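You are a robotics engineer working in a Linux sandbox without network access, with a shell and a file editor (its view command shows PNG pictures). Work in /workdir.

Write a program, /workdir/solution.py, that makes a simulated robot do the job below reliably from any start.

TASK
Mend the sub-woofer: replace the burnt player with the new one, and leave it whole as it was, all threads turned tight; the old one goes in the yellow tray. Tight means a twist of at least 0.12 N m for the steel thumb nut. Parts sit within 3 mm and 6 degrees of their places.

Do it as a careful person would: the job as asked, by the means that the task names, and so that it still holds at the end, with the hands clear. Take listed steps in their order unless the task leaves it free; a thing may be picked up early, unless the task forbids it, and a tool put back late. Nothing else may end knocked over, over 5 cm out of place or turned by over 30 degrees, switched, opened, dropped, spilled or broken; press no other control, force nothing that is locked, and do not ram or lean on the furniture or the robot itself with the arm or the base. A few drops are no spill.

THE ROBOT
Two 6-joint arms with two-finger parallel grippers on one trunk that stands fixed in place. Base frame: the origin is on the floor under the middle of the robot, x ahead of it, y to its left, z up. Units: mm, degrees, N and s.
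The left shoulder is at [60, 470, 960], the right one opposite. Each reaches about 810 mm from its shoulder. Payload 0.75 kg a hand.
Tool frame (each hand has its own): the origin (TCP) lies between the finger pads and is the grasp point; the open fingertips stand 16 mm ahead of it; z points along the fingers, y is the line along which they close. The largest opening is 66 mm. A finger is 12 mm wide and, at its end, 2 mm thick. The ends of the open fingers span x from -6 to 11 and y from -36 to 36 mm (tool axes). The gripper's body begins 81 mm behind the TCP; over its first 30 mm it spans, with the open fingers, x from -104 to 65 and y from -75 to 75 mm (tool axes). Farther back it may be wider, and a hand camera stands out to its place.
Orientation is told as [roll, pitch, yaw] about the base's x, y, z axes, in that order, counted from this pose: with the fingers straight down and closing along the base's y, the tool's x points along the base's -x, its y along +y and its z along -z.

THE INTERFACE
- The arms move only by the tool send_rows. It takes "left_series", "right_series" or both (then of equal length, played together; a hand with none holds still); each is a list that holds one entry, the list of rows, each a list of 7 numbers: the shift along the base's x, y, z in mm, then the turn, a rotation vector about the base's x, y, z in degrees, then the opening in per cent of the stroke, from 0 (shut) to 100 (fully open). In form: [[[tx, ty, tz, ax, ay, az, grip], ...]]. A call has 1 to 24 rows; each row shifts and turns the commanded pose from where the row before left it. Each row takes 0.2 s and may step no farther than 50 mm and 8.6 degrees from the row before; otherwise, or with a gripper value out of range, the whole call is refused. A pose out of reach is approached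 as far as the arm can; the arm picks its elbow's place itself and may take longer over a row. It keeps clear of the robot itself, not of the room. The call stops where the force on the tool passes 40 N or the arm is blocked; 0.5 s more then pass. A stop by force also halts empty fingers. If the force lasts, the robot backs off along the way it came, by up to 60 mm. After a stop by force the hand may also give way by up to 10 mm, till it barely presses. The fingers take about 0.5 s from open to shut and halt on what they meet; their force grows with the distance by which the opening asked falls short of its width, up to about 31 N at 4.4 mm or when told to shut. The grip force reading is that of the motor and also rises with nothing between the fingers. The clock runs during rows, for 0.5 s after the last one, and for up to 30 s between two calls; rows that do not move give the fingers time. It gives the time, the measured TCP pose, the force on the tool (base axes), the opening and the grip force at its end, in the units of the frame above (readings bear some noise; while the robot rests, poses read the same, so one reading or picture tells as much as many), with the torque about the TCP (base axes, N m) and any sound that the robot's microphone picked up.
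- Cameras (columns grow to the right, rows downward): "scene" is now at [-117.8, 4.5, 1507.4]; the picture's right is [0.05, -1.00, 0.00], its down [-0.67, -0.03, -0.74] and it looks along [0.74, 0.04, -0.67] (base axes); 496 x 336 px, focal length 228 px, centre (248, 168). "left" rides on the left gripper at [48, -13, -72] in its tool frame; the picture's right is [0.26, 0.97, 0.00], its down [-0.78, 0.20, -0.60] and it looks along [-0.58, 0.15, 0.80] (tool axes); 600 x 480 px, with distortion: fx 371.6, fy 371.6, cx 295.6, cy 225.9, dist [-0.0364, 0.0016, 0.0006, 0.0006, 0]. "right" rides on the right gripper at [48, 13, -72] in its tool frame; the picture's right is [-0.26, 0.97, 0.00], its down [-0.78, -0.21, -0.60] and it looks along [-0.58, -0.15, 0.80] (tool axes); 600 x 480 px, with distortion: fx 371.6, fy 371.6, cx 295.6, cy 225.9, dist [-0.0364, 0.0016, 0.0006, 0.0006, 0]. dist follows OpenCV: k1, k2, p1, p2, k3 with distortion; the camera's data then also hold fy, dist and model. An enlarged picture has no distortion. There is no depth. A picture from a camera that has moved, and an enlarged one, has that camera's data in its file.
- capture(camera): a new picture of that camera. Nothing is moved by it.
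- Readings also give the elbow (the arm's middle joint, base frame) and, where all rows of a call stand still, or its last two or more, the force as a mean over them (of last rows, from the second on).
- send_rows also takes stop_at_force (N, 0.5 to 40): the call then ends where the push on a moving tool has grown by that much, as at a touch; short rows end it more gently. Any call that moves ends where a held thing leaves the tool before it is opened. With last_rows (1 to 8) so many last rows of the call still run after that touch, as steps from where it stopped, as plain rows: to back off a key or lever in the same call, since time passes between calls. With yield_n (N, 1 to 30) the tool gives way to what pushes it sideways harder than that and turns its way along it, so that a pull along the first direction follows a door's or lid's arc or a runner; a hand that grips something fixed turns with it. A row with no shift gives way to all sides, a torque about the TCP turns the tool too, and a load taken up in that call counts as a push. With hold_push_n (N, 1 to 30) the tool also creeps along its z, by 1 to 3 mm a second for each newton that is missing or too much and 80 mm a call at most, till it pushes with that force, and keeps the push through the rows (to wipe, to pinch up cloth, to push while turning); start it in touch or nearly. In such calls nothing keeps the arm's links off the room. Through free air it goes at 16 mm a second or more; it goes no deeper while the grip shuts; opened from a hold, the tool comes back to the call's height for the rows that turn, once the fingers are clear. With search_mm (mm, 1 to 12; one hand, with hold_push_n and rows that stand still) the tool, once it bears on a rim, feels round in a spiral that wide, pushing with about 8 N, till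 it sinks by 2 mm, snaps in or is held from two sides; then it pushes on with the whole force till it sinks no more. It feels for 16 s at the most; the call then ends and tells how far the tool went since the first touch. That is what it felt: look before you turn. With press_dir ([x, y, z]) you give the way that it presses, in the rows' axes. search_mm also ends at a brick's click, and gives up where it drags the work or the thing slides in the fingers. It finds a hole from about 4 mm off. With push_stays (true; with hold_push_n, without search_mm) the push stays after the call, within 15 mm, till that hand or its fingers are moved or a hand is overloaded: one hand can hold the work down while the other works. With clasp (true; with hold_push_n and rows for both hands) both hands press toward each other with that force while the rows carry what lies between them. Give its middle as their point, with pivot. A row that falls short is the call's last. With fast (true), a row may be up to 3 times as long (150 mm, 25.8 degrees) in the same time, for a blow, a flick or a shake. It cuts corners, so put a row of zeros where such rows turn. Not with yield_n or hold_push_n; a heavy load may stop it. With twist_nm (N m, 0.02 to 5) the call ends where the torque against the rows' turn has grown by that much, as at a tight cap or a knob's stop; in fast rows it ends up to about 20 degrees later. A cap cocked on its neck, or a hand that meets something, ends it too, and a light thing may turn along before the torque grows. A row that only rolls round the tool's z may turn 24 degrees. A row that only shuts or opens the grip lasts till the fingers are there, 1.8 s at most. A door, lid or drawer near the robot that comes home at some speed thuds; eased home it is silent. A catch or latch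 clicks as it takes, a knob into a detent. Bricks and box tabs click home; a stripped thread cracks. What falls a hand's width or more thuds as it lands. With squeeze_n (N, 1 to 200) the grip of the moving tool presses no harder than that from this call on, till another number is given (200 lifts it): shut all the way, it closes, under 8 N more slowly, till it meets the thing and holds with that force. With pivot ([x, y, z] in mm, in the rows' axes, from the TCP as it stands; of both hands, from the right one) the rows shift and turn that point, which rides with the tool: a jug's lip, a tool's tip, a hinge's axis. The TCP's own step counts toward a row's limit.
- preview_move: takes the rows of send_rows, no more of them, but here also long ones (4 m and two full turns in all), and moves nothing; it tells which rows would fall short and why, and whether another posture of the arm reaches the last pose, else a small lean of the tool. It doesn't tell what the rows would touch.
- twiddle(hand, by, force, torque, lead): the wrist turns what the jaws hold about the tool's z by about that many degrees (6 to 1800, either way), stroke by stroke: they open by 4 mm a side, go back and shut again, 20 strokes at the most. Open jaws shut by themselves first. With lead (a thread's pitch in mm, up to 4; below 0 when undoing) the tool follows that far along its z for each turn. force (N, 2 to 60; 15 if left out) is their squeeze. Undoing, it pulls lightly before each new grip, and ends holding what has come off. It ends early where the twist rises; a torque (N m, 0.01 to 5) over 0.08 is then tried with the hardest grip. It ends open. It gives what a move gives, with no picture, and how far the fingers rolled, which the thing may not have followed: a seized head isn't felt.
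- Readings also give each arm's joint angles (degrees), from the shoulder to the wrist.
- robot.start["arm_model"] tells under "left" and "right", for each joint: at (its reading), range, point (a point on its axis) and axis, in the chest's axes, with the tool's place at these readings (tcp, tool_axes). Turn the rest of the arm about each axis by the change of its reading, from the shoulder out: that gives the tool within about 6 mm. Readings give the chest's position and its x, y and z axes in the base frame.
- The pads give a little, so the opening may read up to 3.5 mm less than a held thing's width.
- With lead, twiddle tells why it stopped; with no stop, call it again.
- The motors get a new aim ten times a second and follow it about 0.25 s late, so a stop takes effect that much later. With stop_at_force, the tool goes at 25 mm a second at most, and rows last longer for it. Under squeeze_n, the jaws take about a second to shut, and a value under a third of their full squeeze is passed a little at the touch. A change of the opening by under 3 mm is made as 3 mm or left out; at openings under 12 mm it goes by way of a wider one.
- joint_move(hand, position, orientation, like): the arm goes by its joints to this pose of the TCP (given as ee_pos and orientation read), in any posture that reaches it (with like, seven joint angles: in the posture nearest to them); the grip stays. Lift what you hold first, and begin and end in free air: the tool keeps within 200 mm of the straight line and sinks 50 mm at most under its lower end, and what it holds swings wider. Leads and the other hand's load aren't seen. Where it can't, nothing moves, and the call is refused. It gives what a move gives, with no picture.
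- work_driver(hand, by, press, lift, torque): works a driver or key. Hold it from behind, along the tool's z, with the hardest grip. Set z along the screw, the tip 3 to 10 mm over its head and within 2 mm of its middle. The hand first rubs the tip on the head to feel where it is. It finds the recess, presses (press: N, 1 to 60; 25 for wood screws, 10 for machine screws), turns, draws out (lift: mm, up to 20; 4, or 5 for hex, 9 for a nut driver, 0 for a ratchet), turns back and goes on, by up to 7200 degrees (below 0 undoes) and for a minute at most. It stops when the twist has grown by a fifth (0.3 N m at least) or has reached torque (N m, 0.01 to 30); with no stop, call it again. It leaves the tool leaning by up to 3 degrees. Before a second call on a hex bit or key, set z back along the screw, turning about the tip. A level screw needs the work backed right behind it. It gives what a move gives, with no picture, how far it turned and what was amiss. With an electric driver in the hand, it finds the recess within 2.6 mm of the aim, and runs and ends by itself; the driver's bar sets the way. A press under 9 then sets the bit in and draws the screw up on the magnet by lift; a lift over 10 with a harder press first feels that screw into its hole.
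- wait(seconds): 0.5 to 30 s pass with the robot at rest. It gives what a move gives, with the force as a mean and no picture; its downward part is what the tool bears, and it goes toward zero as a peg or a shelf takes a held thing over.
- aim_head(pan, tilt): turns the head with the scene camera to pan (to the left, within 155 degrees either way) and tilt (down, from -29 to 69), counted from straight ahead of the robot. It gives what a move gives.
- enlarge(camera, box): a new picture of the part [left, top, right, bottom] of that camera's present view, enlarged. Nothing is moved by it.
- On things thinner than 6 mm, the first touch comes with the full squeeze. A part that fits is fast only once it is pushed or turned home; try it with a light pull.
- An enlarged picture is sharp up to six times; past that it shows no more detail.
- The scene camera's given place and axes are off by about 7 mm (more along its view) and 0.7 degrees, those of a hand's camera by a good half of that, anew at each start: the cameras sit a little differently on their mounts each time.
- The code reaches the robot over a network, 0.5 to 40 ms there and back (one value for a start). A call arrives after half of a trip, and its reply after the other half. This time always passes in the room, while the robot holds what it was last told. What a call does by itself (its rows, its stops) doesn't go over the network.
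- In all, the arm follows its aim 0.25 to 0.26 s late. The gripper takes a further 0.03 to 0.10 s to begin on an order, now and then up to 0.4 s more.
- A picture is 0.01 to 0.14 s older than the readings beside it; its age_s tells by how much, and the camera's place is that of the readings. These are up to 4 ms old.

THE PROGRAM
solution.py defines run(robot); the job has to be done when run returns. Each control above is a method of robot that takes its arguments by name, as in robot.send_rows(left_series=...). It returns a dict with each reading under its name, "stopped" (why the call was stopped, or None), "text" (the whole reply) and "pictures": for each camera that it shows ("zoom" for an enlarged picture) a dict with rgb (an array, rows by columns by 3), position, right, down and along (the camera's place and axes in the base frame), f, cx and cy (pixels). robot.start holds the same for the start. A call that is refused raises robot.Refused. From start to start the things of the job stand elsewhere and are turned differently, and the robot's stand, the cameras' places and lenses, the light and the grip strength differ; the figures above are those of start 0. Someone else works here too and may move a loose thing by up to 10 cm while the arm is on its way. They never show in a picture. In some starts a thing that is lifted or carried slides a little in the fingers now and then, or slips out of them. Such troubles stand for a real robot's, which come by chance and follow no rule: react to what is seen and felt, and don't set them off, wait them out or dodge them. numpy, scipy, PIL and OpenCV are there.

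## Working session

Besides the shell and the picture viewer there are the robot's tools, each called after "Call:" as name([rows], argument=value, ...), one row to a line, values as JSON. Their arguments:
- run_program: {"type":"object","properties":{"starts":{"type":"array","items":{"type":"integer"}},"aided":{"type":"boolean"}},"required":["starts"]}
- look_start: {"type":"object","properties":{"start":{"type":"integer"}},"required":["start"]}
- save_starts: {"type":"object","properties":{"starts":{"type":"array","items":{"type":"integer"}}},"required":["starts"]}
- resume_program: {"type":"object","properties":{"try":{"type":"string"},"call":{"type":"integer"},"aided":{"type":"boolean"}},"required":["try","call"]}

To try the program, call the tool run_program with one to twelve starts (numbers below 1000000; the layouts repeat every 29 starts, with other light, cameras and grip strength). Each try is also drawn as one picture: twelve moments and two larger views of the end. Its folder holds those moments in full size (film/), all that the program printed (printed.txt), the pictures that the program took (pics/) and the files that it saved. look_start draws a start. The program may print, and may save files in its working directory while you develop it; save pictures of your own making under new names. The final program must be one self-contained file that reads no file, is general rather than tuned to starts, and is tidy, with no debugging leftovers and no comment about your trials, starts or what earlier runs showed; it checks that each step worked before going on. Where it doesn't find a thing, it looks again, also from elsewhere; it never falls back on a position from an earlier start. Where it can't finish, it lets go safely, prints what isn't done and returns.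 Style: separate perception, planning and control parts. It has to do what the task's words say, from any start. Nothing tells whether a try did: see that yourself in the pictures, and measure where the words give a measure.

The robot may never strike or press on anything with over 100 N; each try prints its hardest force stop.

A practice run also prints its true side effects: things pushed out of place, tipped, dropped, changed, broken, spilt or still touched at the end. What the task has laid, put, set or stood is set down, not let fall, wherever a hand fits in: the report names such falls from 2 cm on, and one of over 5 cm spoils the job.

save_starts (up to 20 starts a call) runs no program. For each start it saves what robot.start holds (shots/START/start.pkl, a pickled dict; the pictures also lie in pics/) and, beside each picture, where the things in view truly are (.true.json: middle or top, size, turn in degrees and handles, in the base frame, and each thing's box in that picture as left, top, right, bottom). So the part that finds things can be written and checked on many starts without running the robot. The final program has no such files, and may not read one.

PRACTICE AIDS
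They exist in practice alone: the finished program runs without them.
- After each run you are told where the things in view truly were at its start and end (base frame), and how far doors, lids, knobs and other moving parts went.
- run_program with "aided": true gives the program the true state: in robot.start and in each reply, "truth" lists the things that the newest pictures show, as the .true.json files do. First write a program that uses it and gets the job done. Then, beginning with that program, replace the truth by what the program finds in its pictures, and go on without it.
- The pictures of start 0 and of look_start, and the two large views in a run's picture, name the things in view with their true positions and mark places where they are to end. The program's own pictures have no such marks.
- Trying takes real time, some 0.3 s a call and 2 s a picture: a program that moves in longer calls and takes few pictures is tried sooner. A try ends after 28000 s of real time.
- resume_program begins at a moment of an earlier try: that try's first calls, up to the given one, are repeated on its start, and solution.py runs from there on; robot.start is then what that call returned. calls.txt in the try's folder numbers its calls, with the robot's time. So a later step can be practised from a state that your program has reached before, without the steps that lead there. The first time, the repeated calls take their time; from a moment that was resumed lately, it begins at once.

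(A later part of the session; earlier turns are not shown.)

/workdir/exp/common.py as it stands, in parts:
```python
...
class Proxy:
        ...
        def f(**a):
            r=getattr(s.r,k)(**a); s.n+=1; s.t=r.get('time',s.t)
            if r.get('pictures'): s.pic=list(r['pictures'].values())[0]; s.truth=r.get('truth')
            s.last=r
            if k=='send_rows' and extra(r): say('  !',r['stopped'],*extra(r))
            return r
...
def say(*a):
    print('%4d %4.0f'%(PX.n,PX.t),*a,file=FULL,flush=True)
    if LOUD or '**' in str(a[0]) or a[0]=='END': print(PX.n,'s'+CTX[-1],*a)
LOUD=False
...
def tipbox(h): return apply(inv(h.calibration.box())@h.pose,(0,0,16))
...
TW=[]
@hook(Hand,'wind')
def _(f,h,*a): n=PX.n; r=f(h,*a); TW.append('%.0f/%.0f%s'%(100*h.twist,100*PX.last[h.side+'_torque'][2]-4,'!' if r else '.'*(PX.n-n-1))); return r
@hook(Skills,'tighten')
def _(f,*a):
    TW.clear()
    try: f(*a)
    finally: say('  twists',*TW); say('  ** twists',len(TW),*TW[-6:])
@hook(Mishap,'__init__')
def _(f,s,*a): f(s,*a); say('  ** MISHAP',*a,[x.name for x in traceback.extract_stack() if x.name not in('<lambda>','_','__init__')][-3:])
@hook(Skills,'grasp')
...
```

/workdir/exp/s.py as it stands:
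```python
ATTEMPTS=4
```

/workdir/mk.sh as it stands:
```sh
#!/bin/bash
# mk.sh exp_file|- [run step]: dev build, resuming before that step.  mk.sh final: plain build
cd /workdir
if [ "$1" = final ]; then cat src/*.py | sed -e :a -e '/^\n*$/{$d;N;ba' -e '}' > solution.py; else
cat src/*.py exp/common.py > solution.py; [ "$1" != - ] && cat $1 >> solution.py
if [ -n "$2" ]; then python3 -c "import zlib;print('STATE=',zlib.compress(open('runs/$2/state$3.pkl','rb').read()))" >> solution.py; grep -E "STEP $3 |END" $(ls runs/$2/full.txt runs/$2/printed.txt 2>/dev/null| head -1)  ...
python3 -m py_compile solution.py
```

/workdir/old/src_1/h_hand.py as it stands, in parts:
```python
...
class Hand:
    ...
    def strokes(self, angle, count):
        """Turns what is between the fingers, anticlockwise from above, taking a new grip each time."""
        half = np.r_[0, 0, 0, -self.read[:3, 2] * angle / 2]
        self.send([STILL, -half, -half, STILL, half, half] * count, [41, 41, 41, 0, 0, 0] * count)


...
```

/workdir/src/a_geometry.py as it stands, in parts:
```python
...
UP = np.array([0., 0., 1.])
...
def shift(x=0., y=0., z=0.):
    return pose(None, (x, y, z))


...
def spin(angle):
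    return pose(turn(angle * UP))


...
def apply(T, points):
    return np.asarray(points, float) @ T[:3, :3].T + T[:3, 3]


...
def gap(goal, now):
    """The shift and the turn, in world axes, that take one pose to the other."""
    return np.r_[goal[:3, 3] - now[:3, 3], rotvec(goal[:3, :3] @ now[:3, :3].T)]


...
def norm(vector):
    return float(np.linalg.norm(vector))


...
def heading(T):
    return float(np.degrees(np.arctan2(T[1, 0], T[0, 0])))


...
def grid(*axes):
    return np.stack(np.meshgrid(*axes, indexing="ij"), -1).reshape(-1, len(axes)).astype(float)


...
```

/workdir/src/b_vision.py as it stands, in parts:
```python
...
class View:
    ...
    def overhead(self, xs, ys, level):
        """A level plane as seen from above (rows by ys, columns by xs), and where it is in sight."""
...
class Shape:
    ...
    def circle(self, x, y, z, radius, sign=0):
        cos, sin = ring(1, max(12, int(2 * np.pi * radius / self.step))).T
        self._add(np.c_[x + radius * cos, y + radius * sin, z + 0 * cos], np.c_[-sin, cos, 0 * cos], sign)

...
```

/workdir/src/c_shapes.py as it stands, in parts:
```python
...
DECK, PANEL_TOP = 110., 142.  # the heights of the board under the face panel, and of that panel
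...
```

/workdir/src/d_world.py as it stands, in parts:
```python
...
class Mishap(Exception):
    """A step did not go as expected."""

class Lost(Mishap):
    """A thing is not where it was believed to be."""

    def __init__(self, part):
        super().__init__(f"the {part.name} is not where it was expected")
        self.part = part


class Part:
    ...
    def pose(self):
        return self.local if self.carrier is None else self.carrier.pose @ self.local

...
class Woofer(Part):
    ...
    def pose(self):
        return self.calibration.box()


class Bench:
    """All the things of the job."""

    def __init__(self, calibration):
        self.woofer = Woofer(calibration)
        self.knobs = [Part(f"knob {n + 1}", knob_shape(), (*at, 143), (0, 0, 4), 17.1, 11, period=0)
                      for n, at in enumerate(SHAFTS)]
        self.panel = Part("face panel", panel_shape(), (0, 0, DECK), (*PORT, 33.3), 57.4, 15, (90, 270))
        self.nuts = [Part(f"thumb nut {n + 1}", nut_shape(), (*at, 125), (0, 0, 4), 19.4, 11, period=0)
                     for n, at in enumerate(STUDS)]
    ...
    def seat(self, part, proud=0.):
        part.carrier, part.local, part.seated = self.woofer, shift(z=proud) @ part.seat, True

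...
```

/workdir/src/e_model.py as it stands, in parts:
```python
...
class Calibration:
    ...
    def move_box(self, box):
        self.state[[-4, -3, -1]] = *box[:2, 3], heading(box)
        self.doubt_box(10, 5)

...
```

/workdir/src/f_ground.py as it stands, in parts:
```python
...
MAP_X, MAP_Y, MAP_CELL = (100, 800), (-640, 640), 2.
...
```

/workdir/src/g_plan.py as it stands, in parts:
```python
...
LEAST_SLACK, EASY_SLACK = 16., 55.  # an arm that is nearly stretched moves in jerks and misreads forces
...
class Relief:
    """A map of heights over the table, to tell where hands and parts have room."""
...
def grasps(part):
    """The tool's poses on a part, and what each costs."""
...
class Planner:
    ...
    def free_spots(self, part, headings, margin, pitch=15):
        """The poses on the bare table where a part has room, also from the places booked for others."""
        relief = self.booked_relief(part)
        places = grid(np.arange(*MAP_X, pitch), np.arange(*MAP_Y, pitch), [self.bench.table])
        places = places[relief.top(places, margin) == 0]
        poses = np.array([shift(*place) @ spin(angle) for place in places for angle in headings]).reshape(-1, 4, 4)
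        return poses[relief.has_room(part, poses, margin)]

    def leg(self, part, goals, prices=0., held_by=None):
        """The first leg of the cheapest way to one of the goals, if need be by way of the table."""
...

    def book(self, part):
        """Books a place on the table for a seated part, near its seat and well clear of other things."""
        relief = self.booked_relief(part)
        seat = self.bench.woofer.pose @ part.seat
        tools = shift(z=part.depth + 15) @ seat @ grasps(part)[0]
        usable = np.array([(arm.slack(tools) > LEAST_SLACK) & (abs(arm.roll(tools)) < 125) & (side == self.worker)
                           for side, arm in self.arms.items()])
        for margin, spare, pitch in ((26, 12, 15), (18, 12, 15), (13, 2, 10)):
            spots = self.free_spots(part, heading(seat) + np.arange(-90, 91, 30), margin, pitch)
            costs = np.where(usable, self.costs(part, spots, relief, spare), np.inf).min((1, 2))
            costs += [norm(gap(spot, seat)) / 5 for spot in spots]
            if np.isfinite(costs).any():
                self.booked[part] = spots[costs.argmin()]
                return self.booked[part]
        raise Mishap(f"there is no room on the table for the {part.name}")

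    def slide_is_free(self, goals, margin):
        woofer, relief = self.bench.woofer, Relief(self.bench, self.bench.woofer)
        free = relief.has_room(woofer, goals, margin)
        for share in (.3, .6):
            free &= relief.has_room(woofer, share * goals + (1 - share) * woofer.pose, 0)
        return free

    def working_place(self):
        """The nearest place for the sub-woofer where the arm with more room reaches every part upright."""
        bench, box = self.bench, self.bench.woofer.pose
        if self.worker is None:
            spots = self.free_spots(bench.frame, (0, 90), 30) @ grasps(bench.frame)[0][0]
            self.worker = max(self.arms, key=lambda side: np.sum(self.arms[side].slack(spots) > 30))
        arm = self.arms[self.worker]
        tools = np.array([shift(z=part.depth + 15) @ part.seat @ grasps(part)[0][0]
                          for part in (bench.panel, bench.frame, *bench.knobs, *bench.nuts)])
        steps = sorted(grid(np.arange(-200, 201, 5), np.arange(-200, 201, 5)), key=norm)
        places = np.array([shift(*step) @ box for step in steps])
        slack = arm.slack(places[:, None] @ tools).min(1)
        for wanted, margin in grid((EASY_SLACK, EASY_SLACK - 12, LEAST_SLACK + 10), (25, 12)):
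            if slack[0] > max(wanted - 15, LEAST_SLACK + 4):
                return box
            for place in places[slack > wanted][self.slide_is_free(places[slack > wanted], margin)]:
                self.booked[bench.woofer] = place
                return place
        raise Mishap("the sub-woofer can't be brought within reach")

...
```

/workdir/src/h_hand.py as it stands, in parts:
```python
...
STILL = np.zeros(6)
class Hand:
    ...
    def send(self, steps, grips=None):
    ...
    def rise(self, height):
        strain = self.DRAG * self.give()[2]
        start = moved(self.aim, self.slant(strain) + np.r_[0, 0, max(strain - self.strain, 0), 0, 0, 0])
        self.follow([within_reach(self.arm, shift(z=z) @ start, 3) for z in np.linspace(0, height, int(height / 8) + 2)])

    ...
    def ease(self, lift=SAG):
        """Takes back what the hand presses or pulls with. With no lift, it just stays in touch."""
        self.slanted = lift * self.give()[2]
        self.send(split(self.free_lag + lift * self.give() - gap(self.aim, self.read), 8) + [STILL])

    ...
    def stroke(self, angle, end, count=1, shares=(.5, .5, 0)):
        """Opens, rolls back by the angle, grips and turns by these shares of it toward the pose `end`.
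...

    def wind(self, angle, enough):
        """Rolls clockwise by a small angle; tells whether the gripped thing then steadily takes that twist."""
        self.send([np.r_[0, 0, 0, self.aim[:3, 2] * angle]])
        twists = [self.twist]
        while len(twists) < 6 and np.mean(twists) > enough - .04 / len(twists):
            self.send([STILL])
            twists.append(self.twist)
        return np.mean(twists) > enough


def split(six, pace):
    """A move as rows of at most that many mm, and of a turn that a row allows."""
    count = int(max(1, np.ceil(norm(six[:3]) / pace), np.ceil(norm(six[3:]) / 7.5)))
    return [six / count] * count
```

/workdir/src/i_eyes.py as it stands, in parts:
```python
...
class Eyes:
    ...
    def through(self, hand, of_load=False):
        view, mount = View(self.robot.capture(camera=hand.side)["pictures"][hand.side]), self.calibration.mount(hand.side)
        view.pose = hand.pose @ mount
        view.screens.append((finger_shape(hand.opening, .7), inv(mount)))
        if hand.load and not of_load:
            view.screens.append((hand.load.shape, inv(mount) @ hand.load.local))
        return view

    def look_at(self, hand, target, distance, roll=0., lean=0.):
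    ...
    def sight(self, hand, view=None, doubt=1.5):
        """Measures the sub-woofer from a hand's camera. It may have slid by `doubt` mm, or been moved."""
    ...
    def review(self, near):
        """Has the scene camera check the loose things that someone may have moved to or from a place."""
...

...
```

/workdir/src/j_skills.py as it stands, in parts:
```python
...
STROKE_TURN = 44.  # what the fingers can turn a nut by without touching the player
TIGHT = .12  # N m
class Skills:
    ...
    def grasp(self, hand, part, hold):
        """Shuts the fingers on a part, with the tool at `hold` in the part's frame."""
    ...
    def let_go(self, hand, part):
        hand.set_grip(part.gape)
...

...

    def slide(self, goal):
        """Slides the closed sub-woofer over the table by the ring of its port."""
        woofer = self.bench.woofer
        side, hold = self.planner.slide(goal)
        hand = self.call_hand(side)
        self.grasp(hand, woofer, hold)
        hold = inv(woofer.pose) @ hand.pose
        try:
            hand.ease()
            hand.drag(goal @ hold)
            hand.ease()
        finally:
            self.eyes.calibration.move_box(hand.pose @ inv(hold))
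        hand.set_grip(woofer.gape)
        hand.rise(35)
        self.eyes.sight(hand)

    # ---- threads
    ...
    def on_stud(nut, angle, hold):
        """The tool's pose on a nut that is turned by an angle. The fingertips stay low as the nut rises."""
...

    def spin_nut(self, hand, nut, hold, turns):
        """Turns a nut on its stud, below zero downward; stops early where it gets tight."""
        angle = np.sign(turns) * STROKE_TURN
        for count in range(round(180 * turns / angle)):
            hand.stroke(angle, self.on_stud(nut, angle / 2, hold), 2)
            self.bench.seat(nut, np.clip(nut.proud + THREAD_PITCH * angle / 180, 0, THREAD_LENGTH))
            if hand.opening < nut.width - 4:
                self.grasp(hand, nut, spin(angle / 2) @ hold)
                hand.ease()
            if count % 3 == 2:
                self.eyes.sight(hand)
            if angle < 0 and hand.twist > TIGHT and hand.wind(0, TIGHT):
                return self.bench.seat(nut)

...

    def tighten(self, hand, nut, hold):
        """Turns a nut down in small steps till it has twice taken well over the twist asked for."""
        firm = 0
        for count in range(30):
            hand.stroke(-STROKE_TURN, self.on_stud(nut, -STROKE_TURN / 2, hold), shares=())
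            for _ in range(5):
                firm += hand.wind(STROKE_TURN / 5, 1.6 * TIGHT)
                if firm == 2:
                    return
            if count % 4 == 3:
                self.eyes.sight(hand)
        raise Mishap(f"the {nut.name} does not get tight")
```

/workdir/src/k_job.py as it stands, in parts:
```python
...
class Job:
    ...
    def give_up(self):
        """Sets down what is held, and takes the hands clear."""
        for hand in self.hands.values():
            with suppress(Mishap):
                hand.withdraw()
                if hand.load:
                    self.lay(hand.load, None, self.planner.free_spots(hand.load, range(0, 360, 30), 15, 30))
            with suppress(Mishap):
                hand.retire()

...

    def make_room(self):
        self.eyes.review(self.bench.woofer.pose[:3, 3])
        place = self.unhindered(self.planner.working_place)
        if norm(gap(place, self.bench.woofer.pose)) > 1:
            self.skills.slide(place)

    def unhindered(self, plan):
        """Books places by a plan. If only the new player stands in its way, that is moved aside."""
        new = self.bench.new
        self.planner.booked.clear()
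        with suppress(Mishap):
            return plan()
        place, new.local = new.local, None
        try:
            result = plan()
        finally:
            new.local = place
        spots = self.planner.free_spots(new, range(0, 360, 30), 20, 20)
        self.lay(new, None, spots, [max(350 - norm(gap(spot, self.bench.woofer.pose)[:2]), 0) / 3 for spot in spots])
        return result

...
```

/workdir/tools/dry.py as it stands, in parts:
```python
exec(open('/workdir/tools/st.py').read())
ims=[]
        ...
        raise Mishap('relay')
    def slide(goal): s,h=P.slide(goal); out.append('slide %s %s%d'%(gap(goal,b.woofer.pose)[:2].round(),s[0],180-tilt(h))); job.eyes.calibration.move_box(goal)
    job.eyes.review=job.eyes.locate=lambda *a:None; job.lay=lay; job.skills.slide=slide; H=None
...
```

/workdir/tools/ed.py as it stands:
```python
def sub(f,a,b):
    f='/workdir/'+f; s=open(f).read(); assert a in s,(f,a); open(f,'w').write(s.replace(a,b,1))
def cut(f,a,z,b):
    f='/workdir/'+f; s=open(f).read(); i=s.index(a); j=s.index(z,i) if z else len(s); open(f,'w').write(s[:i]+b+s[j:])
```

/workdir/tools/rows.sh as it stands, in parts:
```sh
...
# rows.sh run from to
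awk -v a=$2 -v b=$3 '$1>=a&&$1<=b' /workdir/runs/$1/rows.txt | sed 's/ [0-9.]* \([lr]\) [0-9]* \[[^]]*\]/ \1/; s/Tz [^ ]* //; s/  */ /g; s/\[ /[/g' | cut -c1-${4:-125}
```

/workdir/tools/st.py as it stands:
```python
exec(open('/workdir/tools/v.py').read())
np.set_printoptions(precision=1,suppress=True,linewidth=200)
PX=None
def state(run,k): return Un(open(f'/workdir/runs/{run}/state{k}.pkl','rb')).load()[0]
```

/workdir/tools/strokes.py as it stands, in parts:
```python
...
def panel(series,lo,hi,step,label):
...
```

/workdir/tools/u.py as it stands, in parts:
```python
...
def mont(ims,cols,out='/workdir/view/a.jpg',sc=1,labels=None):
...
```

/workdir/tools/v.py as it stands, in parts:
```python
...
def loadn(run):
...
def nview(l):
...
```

View /workdir/runs/040_start14/film.png

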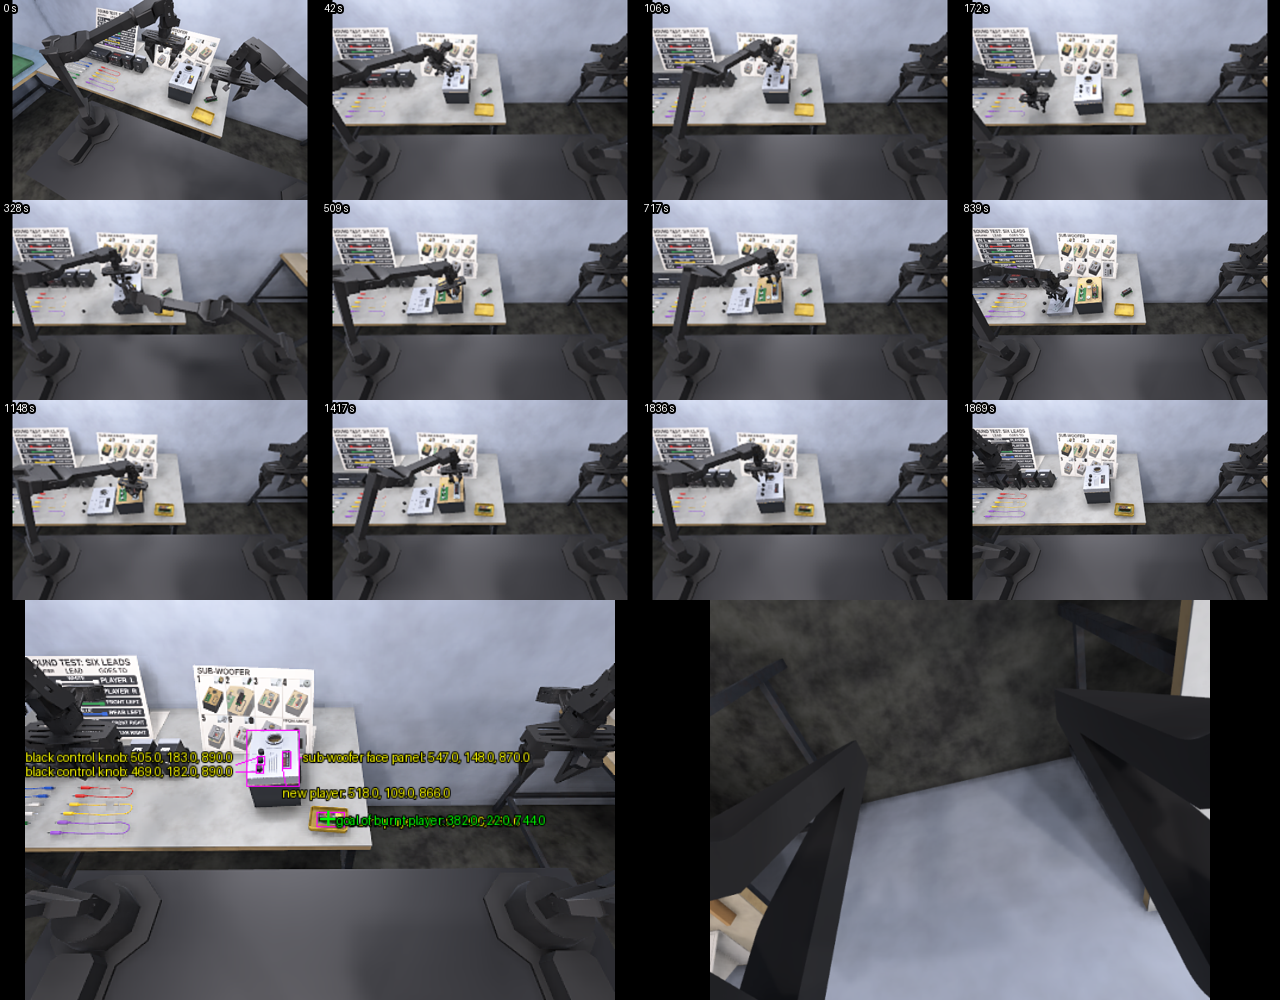

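```bash
cd /workdir; for s in 14 13; do grep -E '^ *[0-9]+ +[0-9]+ +twists' runs/040_start$s/full.txt | sed -E 's#/-?[0-9]+##g' | cut -c1-520; done; grep -n '^ *89[4-7] ' runs/040_start14/rows.txt | cut -c1-200
```

```text
 897 1510   twists -3 -4 3 0 -4 -6 1 -2 -1 -1 -4 -5 -4 1 -3 -0 -3 5 -3 -1 -2 -3 -2 1 -1 -1 -4 4 1 0 0 -4 0 -1 -1 0 5 6 11 10 8. 3.. 7.. 14 5 14 6 8... 11... 11 8. 5.. 7... 12... 32! 9. 8 16. 15. 13. 8... 14 8 11.. 10... 16.... 12. 3 11 13.... 13.. 9.. 10 7 15..... 13 13..... 11... 11.. 54!
 960 1575   twists 9 5 2 3 8 3 0 4 4 2 2 6 4 12 5 4 7 8 10 9 14 11 13 13 15 12 7 12 7 11. 2 16. 17! 13!
1017 1693   twists 0 -4 -2 1 -3 -3 2 -2 -6 3 -4 -3 4 -1 -1 -2 0 -3 0 2 -8 1 0 2 0 -1 1 1 -1 -1 -1 -0 -2 -1 -3 -2 2 -0 5 -0 6 -3 5 -1 -2 0 3 -4 -0 -1 -3 3 -2 1 3 13 12 9.. 10.. 14. 6.. 14. 12 9... 12.. 10... 14. 12 14 12.... 11 11.... 16. 12 14.. 10 14.... 11... 8 13 3 8... 13.. 13 7 7 12... 8.... 15 7 7 11. 15..... 14. 7 14 6 10.. 15.... 9 16.. 4 16... 14..... 27! 10..... 15.... 8 14 14.... 13.... 17!
1087 1772   twists 7 7 4 6 8 3 8 9 8 6 4 3 4 5 2 2 7 5 8 2 5 12 8 9 4 10 9 11 7 10 11 13. 19! 12 14 8 18!
737:894 1508.3 l 1 [0. 0. 0. 0. 0. 0.] tip [ 20.7 -36.7 127.3] F [-3.2  1.2 -0. ] Tz 0.55 w 19.4 lag [ 7.3  0.2 11.5 -0.6 -1.4 -3.5]
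738:895 1509.0 l 1 [0. 0. 0. 0. 0. 0.] tip [ 20.7 -36.8 127.3] F [-3.1  0.8  0.1] Tz 0.51 w 19.4 lag [ 7.3  0.2 11.5 -0.6 -1.4 -3.4]
739:896 1509.8 l 1 [0. 0. 0. 0. 0. 0.] tip [ 20.7 -36.8 127.3] F [-3.   0.9  0.1] Tz 0.53 w 19.4 lag [ 7.3  0.2 11.5 -0.6 -1.4 -3.4]
740:897 1510.5 l 1 [0. 0. 0. 0. 0. 0.] tip [ 20.7 -36.8 127.3] F [-3.3  0.8 -0.2] Tz 0.54 w 19.4 lag [ 7.3  0.2 11.5 -0.6 -1.4 -3.3]
```

```bash
cd /workdir
cat > exp/t.py <<'E'
STOP=14; LOUD=False
def after(job):
    s=job.skills; b=job.bench; h=job.hands['left']
    for nut,N in ((b.nuts[0],16),(b.nuts[1],5)):
        hold=job.planner.leg(nut,[nut.pose]).grasp
        s.grasp(h,nut,spin(-22)@hold); h.ease()
        def yaw():
            job.eyes.through(h)
            c=[t for t in PX.truth if 'nut' in t['name'] and 'centre' in t]
            if not c: return None
            t=min(c,key=lambda t:norm(np.array(t['centre'][:2])-nut.pose[:2,3])); return t
        say('**',yaw())
        for k in range(N):
            h.stroke(-44,s.on_stud(nut,-22,hold),shares=()); o=[]; t=yaw(); y0=t and t.get('yaw')
            for j in range(5):
                h.send([np.r_[0,0,0,h.aim[:3,2]*8.8],STILL]); tw=[h.twist]
                for _ in range(3): h.send([STILL]); tw.append(h.twist)
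                o.append('%.0f'%(100*np.mean(tw))+('w%.1f'%h.opening if h.opening>19.6 else ''))
            t=yaw(); say('**',*o,'yaw',y0,t and (t.get('yaw'),t['foot_top_z'][0]),tipbox(h))
            if k%4==3: job.eyes.sight(h)
        s.let_go(h,nut)
E
./mk.sh exp/t.py 040_start14 14
```

```text
 899 1513 STEP 14 tighten thumb nut 1
```

Call:
resume_program(try="040_start14", call=899, aided=true)

```text
start 14: the program ran to its end; ended at 1917 s after 510 calls; force stops 0; side effects: sub cabinet was pushed out of place; picture: runs/041_start14/film.png
truly, at the start (base frame, mm): new player middle [524.0, -43.0, 756.0], turned -144.0 degrees; sub-woofer face panel middle [545.0, 150.0, 870.0], turned -90.0 degrees; black control knob middle [469.0, 188.0, 890.0], turned -90.0 degrees; black control knob middle [505.0, 188.0, 890.0], turned -90.0 degrees; black control knob middle [541.0, 188.0, 890.0], turned -90.0 degrees; burnt player middle [515.0, 112.0, 866.0], turned -90.0 degrees; yellow tray top [382.0, -22.0, 744.0], turned 85.0 degrees; yellow tray middle [382.0, -22.0, 751.0], turned 85.0 degrees; small sub-woofer middle [545.0, 150.0, 817.0], turned -90.0 degrees
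truly, at the end (base frame, mm): new player middle [447.0, 136.0, 866.0], turned -85.0 degrees; clamp frame middle [446.0, 136.0, 861.0], turned -85.0 degrees; steel thumb nut middle [395.0, 131.0, 870.0], turned -91.0 degrees; steel thumb nut middle [500.0, 140.0, 870.0], turned 136.0 degrees; sub-woofer face panel middle [452.0, 376.0, 760.0], turned -86.0 degrees; black control knob middle [604.0, 361.0, 747.0], turned -99.0 degrees; burnt player middle [381.0, -26.0, 760.0], turned 175.0 degrees; yellow tray top [382.0, -22.0, 744.0], turned 85.0 degrees; small sub-woofer middle [474.0, 176.0, 817.0], turned -85.0 degrees; yellow tray middle [382.0, -22.0, 751.0], turned 85.0 degrees; sub-woofer leaflet middle [783.0, 235.0, 873.0], turned -95.0 degrees; rear right speaker middle [625.0, 525.0, 792.0], turned -90.0 degrees
899 sx END
908 sx ** {'name': 'steel thumb nut', 'centre': [392.0, 136.0, 870.0], 'size': [21.0, 21.0, 12.0], 'yaw': 178.0, 'tilt': 0, 'foot_top_z': [864.0, 876.0]}
931 sx ** 4w19.7 3w19.7 2w19.7 2w19.7 2w19.7 yaw 179.0 (136.0, 864.0) [-82.1 -39.  128.8]
954 sx ** 3 5 1 1 2 yaw 135.0 (92.0, 864.0) [-82.  -39.4 128.6]
977 sx ** 6w19.7 1w19.7 1w19.7 1w19.7 1w19.7 yaw 92.0 (49.0, 864.0) [-82.1 -39.6 128.3]
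1000 sx ** 2w19.7 1w19.7 3w19.7 2w19.7 3w19.7 yaw 49.0 (6.0, 864.0) [-82.2 -39.5 128.2]
1024 sx ** 5 3 6 4 7 yaw 6.0 (-33.0, 864.0) [-82.5 -38.8 128.2]
1047 sx ** 5w19.7 11w19.7 7w19.7 5w19.7 15 yaw -33.0 (-62.0, 864.0) [-81.5 -39.9 128.1]
1070 sx ** 0 13 16 23 27 yaw -62.0 (-85.0, 864.0) [-83.6 -38.8 127.8]
1093 sx ** 17 27 11 20 -0 yaw -85.0 (-86.0, 864.0) [-86.5 -39.5 127.6]
1117 sx ** 11 22w19.7 17w19.7 6 21 yaw -86.0 (-88.0, 864.0) [-80.6 -38.4 129.1]
1140 sx ** 7 24 17w19.7 10w19.7 21 yaw -88.0 (-90.0, 864.0) [-81.  -38.7 128. ]
1163 sx ** 7 30 22w19.7 10w19.7 19 yaw -90.0 (-90.0, 864.0) [-81.  -39.2 127.7]
1186 sx ** 3 24 21w19.7 11w19.7 15 yaw -90.0 (-90.0, 864.0) [-81.7 -38.3 127.6]
1210 sx ** 2 26 22w19.7 10w19.7 19 yaw -90.0 (-90.0, 864.0) [-81.1 -39.2 127.6]
1233 sx ** 4 22 22w19.7 6w19.7 17 yaw -90.0 (-90.0, 864.0) [-81.2 -39.1 127.5]
1256 sx ** 4 23 22w19.7 7w19.7 16 yaw -91.0 (-91.0, 864.0) [-81.1 -38.4 127.7]
1279 sx ** 1 23 20w19.7 7w19.7 18 yaw -90.0 (-90.0, 864.0) [-81.2 -38.8 127.6]
1291 sx ** {'name': 'steel thumb nut', 'centre': [499.0, 143.0, 870.0], 'size': [21.0, 21.0, 12.0], 'yaw': 165.0, 'tilt': 0, 'foot_top_z': [864.0, 876.0]}
1314 sx ** 21w19.7 13w19.7 7 25 15w19.7 yaw 165.0 (165.0, 864.0) [ 26.5 -40.  130.5]
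1337 sx ** 25w19.7 12w19.7 10 27w19.7 13w19.7 yaw 165.0 (164.0, 864.0) [ 25.2 -40.3 127.2]
1360 sx ** 22 12 4 59 56 yaw 165.0 (143.0, 864.0) [ 20.8 -39.  126.5]
1383 sx ** 12w19.7 6 32 28w19.7 52 yaw 141.0 (138.0, 864.0) [ 21.4 -39.2 126.7]
1407 sx ** 18w19.7 3 21 24w19.7 13w19.7 yaw 136.0 (136.0, 864.0) [ 25.6 -39.  129. ]
```

```bash
cd /workdir
awk '$1>=50&&$1<=89' runs/040_start1/full.txt | cut -c1-120 | head -12; awk '$1>=56&&$1<=89&&$1%3==0' runs/040_start1/rows.txt | sed 's/ [0-9.]* \([lr]\) [0-9]* \[[^]]*\]/ \1/; s/Tz [^ ]* //; s/  */ /g; s/\[ /[/g'; for s in 13 14; do grep sight runs/040_start$s/full.txt | cut -c1-70 | tr '\n' ';'; echo; done
```

```text
  50   94   see new player 0.00 False
  52   94   see new player 0.00 False
  54   94   see new player 0.00 False
  56   94   see new player 0.69 [ 567.4 -189.5  739. ]
  56   94 STEP 1 bring the sub-woofer within reach
  58   94   see yellow tray 0.74 [-0.  0. -0.  0.]
  60   94   see new player 0.72 [ 0.  0. -0.  0.]
  89  139   sight m0.51 n188 [ 0.2 -5.1 -0.1  7.1]
  89  139 STEP 2 pull off knob 1
  89  139   ** MISHAP there is no room on the table for the face panel ['unhindered', 'book', 'book']
  89  139   ** MISHAP there is no room on the table for the face panel ['unhindered', 'book', 'book']
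63 r tip [63.6 5.4 148.1] F [0.5 0.5 3.9] w 65.9 lag [0. -2.1 -0.6 -0.1 0.2 -0.2]
66 r tip [64.1 3.5 148.1] F [-2. -3.4 4. ] w 56.9 lag [4.2 2.2 11.7 0.9 -1.3 -0.4]
69 r tip [64.7 6.2 148.4] F [-1.3 -8.1 -3.1] w 56.5 lag [-17.7 27.8 14.1 1.2 -0.8 2.8]
72 r tip [49.2 27.7 148.4] F [-5.2 -15.9 0.1] w 56.5 lag [-25.7 34.2 14.3 1.8 -0.1 2.5]
75 r tip [29. 60.6 148.4] F [-2.6 -12.8 -2.1] w 56.5 lag [-24.3 30. 14.9 2.2 0.7 1.2]
78 r tip [14.5 88.1 148.7] F [-5.9 -18.5 -2.1] w 56.5 lag [-28.9 30.3 15.2 2.6 1.4 0.9]
81 r tip [-4. 118.4 149. ] F [-4. -15.2 -3.1] w 56.5 lag [-28.7 27.1 16. 2.6 1.9 0.3]
84 r tip [-15.5 141.4 149.6] F [-4.7 -19.3 -1.4] w 56.9 lag [-34.9 30.2 16.1 2.4 0.8 2.4]
87 r tip [64.6 0.6 149.5] F [1.6 2.2 1.6] w 65.9 lag [5.7 0.5 14.6 1.3 -0.7 -0.6]
 111  178   sight m0.61 n169 [ 4.9 -3.3  1.3  7.6]; 145  234   sight m0.81 n544 [  1.7 -14.6  -1.7   0.9]; 327  478   sight m0.69 n670 [ 0.9 -4.4 -0.3 -0.4]; 399  666   sight m0.63 n587 [-0.7  4.   0.1  0.2]; 860 1559   sight m0.54 n287 [ 0.2  0.2  0.1 -0. ]; 915 1606   sight m0.56 n283 [ 0.  -0.   0.1 -0.2];1021 1700   sight m0.64 n1025 [ 1.4 -2.8  0.1 -0.1];1138 1848   sight m0.73 n317 [-1.2  2.2 -0.1 -0.2];1257 2018   sight m0.56 n210 [-0.4  1.6 -0.   0.5];1282 2046   sight m0.62 n166 [-1.  -1.3 -0.3  2.8];
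  83  134   sight m0.64 n219 [ 2.8 -6.   0.3  5.2]; 692 1239   sight m0.58 n405 [ 1.8 -2.3  0.   0.1]; 707 1287   sight m0.72 n391 [ 1.6 -2.3  0.1 -0.4];1174 1862   sight m0.61 n209 [-2.4 -2.6 -0.   3.4];
```

```bash
cd /workdir; cat > /tmp/a.py <<'E'
exec(open('/workdir/tools/st.py').read())
ims=[]
for r,k in (('040_start1',2),('040_start13',6)):
    job=state(r,k); H=Relief(job.bench).heights
    l=loadn(r)[0]; v=nview(l); v.pose=job.eyes.scene_fix@v.read
    rgb,_=v.overhead(np.arange(*MAP_X,MAP_CELL),np.arange(*MAP_Y,MAP_CELL),job.bench.table); rgb=rgb.copy()
    rgb[H>0]=rgb[H>0]*.6+np.array([100,0,0]); rgb[H>100]=rgb[H>100]*.6+np.array([0,0,100])
    for y in (470,-470): cv2.circle(rgb,(-20,(y+640)//2),265,(0,200,0))
    ims.append(np.ascontiguousarray(np.swapaxes(rgb,0,1)[::-1,::-1][:,:540]))
mont(ims,2,sc=1)
E
python3 /tmp/a.py
```

```text
(no output)
```

View /workdir/view/a.jpg

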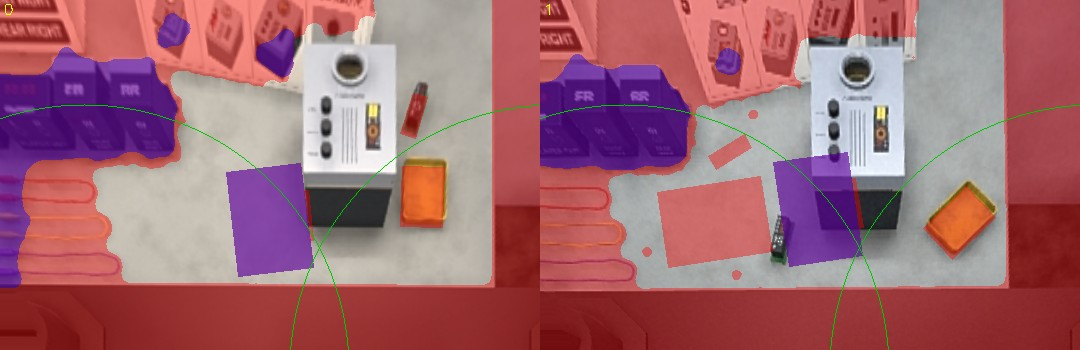

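```bash
cd /workdir; cat > /tmp/e.py <<'E'
exec(open('/workdir/tools/ed.py').read())
B,D,G,H,I,J,K=['src/'+n+'.py' for n in 'b_vision d_world g_plan h_hand i_eyes j_skills k_job'.split()]
sub(D,'''class Lost(Mishap):''','''class NoRoom(Mishap):
    """No place was found for a thing."""


class Lost(Mishap):''')
sub(D,'''        return self.calibration.box()

''','''        return self.calibration.box()

    @contextmanager
    def supposed_at(self, T):
        believed = self.calibration.state.copy()
        self.calibration.state[-4:-2] = T[:2, 3]
        try:
            yield
        finally:
            self.calibration.state = believed

''')
sub(G,'def book(self, part):','def book(self, part, cramped=True):')
sub(G,'''        for margin, spare, pitch in ((26, 12, 15), (18, 12, 15), (13, 2, 10)):
            spots = self.free_spots(part, heading(seat) + np.arange(-90, 91, 30), margin, pitch)''','''        for margin, spare, pitch in [(26, 12, 15), (20, 8, 15)] + cramped * [(13, 2, 10), (10, -2, 7.5)]:
            spots = self.free_spots(part, heading(seat) + np.arange(-120, 121, 2 * pitch), margin, pitch)''')
sub(G,'raise Mishap(f"there is no room on','raise NoRoom(f"there is no room on')
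cut(G,'    def working_place(self):','    def slide(self, goal)','''    def working_place(self, wanted):
        """The nearest place for the sub-woofer where the arm with more room reaches every part
        upright and with the slack wanted, and that leaves room for the face panel."""
        bench, box = self.bench, self.bench.woofer.pose
        if self.worker is None:
            spots = self.free_spots(bench.frame, (0, 90), 30) @ grasps(bench.frame)[0][0]
            self.worker = max(self.arms, key=lambda side: np.sum(self.arms[side].slack(spots) > 30))
        tools = np.array([shift(z=part.depth + 15) @ part.seat @ grasps(part)[0][0]
                          for part in (bench.panel, bench.frame, *bench.knobs, *bench.nuts)])
        steps = sorted(grid(np.arange(-200, 201, 5), np.arange(-200, 201, 5)), key=norm)
        places = np.array([shift(*step) @ box for step in steps])
        slack = self.arms[self.worker].slack(places[:, None] @ tools).min(1)
        if slack[0] > max(wanted - 15, LEAST_SLACK + 4):
            places = places[:1]
        else:
            places = places[np.abs(slack - wanted) < 3]
            places = places[self.slide_is_free(places, 18)]
        for place in places[:25:8]:
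            with bench.woofer.supposed_at(place), suppress(NoRoom):
                self.book(bench.panel, cramped=wanted < 2 * LEAST_SLACK)
                self.booked[bench.woofer] = place
                return place
        raise NoRoom("the sub-woofer can't be brought within reach")

''')
cut(K,'    def make_room(self):','    def unhindered','''    def make_room(self):
        woofer = self.bench.woofer
        self.eyes.review(woofer.pose[:3, 3])
        for slack in np.linspace(EASY_SLACK, LEAST_SLACK + 12, 4):
            with suppress(NoRoom):
                place = self.unhindered(lambda: self.planner.working_place(slack))
                return self.skills.slide(place) if norm(gap(place, woofer.pose)) > 5 else None
        raise NoRoom("the sub-woofer can't be brought within reach")

''')
sub(K,'''        with suppress(Mishap):
            return plan()''','''        with suppress(NoRoom):
            return plan()''')
sub(J,'''        hand.rise(35)
        self.eyes.sight(hand)
''','''        hand.rise(35)
        self.eyes.sight(hand, self.eyes.look_at(hand, apply(woofer.pose, PANEL_TOP * UP), 250))
''')
cut(H,'    def wind(self, angle, enough):','\n\ndef split','''    def wind(self, angle, notable):
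        """Rolls clockwise by a small angle; gives the twist that the gripped thing then takes.
        A notable twist is the mean of several readings."""
        self.send([np.r_[0, 0, 0, self.aim[:3, 2] * angle]])
        twists = [self.twist]
        while len(twists) < 6 and np.mean(twists) > notable - .03 / len(twists):
            self.send([STILL])
            twists.append(self.twist)
        return np.mean(twists)
''')
sub(J,'hand.wind(0, TIGHT):','hand.wind(0, TIGHT) > TIGHT:')
cut(J,'    def tighten(self','            if count % 4 == 3','''    def tighten(self, hand, nut, hold):
        """Turns a nut down in small steps till it has taken more than the twist asked for in several strokes.
        The last step of a stroke doesn't count, as a finger may brush the player there."""
        firm = 0
        for count in range(30):
            hand.stroke(-STROKE_TURN, self.on_stud(nut, -STROKE_TURN / 2, hold), shares=())
            twist = 0.
            for _ in range(4):
                twist = max(twist, hand.wind(STROKE_TURN / 5, 1.1 * TIGHT))
                if firm and twist > (2 if firm == 1 else 1.1) * TIGHT:
                    return
            firm += twist > 1.1 * TIGHT
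            hand.wind(STROKE_TURN / 5, np.inf)
''')
sub('exp/common.py',"TW.append('%.0f/%.0f%s'%(100*h.twist,100*PX.last[h.side+'_torque'][2]-4,'!' if r else '.'*(PX.n-n-1)))","TW.append('%.0f%s'%(100*r,'|'*(a[1]>9)))")
sub('exp/common.py',"*TW[-6:])","*TW[-14:])")
sub('exp/common.py',"def _(f,s,*a): f(s,*a); say('  ** MISHAP'","def _(f,s,*a): f(s,*a); say('  no room' if isinstance(s,NoRoom) else '  ** MISHAP'")
sub('tools/dry.py',"job.eyes.calibration.move_box(goal)","job.eyes.calibration.move_box(goal@shift(62,3)@spin(8)@shift(-66,0)); out.append('sl%d'%P.arms[P.worker].slack(b.woofer.pose@shift(z=26)@b.nuts[1].seat@grasps(b.nuts[1])[0][0]))")
E
python3 /tmp/e.py && ./mk.sh exp/s.py && time python3 tools/dry.py 040_start{1,13} 038_start{5,10,11,12,14}
```

```text
Traceback (most recent call last):
  File "/workdir/tools/dry.py", line 15, in <module>
    for n,f,a in job.steps()[1:10]: f(*a)
                                    ~^^^^
  File "<string>", line 2046, in make_room
  File "<string>", line 2055, in unhindered
  File "<string>", line 2046, in <lambda>
  File "<string>", line 1156, in working_place
  File "<string>", line 1121, in book
TypeError: can't multiply sequence by non-int of type 'numpy.bool'

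real	0m0.437s
user	0m0.638s
sys	0m0.060s
```

```bash
cd /workdir; python3 - <<'E'
exec(open('/workdir/tools/ed.py').read())
sub('src/g_plan.py','[(26, 12, 15), (20, 8, 15)] + cramped * [(13, 2, 10), (10, -2, 7.5)]:','((26, 12, 15), (20, 8, 15), (13, 2, 10), (10, -2, 7.5))[:4 if cramped else 2]:')
E
./mk.sh exp/s.py && time python3 tools/dry.py 040_start{1,13} 038_start{5,10,11,12,14}
```

```text
l 040_start1 slide [-80. 110.] r30 sl22 burnt:r10/0 new p:r0/0 slide [  83. -104.] r30 sl-109
l 040_start13 new p:l10/0 slide [-85.  85.] l30 sl51 burnt:r19/0 new p:l10/0 slide [ 88. -79.] l30 sl-64
l 038_start5 slide [-65.  65.] l25 sl53 burnt:r19/0 new p:r10/0> new p:r19/0 slide [ 68. -59.] l25 sl-35
l 038_start10 slide [-60.  60.] l19 sl53 burnt:r19/0 new p:r50/0 slide [ 63. -54.] l19 sl-28
l 038_start11 slide [-80.  10.] l19 sl62 burnt:l0/0 new p:l0/0 slide [84. -4.] l19 sl-2
l 038_start12 new p:l0/0 slide [-40.  35.] l14 sl51 burnt:r19/0 new p:l0/0 slide [ 43. -29.] l14 sl0
l 038_start14 slide [-80.  60.] l25 sl65 burnt:l10/0 new p:l40/0 slide [ 83. -54.] l25 sl-31
real	0m51.956s
user	1m8.543s
sys	0m3.696s
```

View /workdir/view/a.jpg

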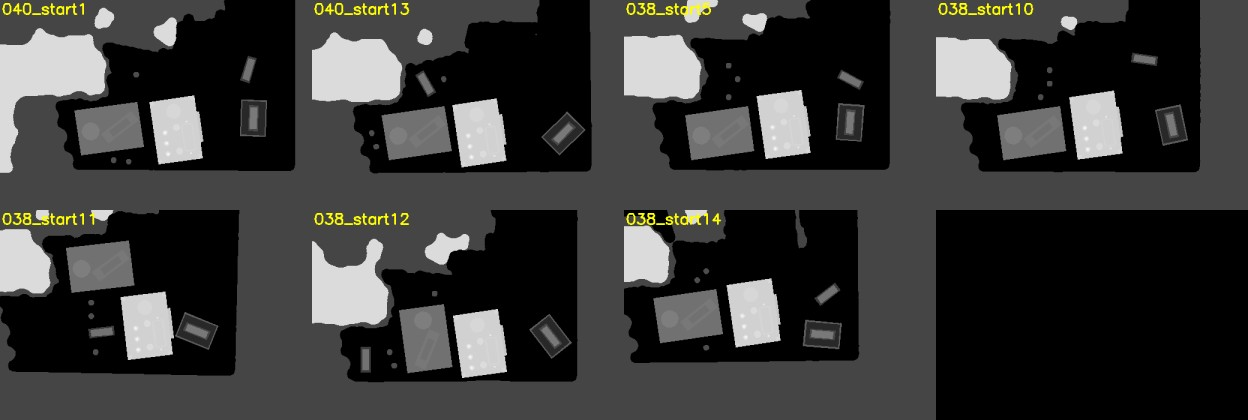

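```bash
cd /workdir; ./mk.sh exp/s.py
```

```text
(no output)
```

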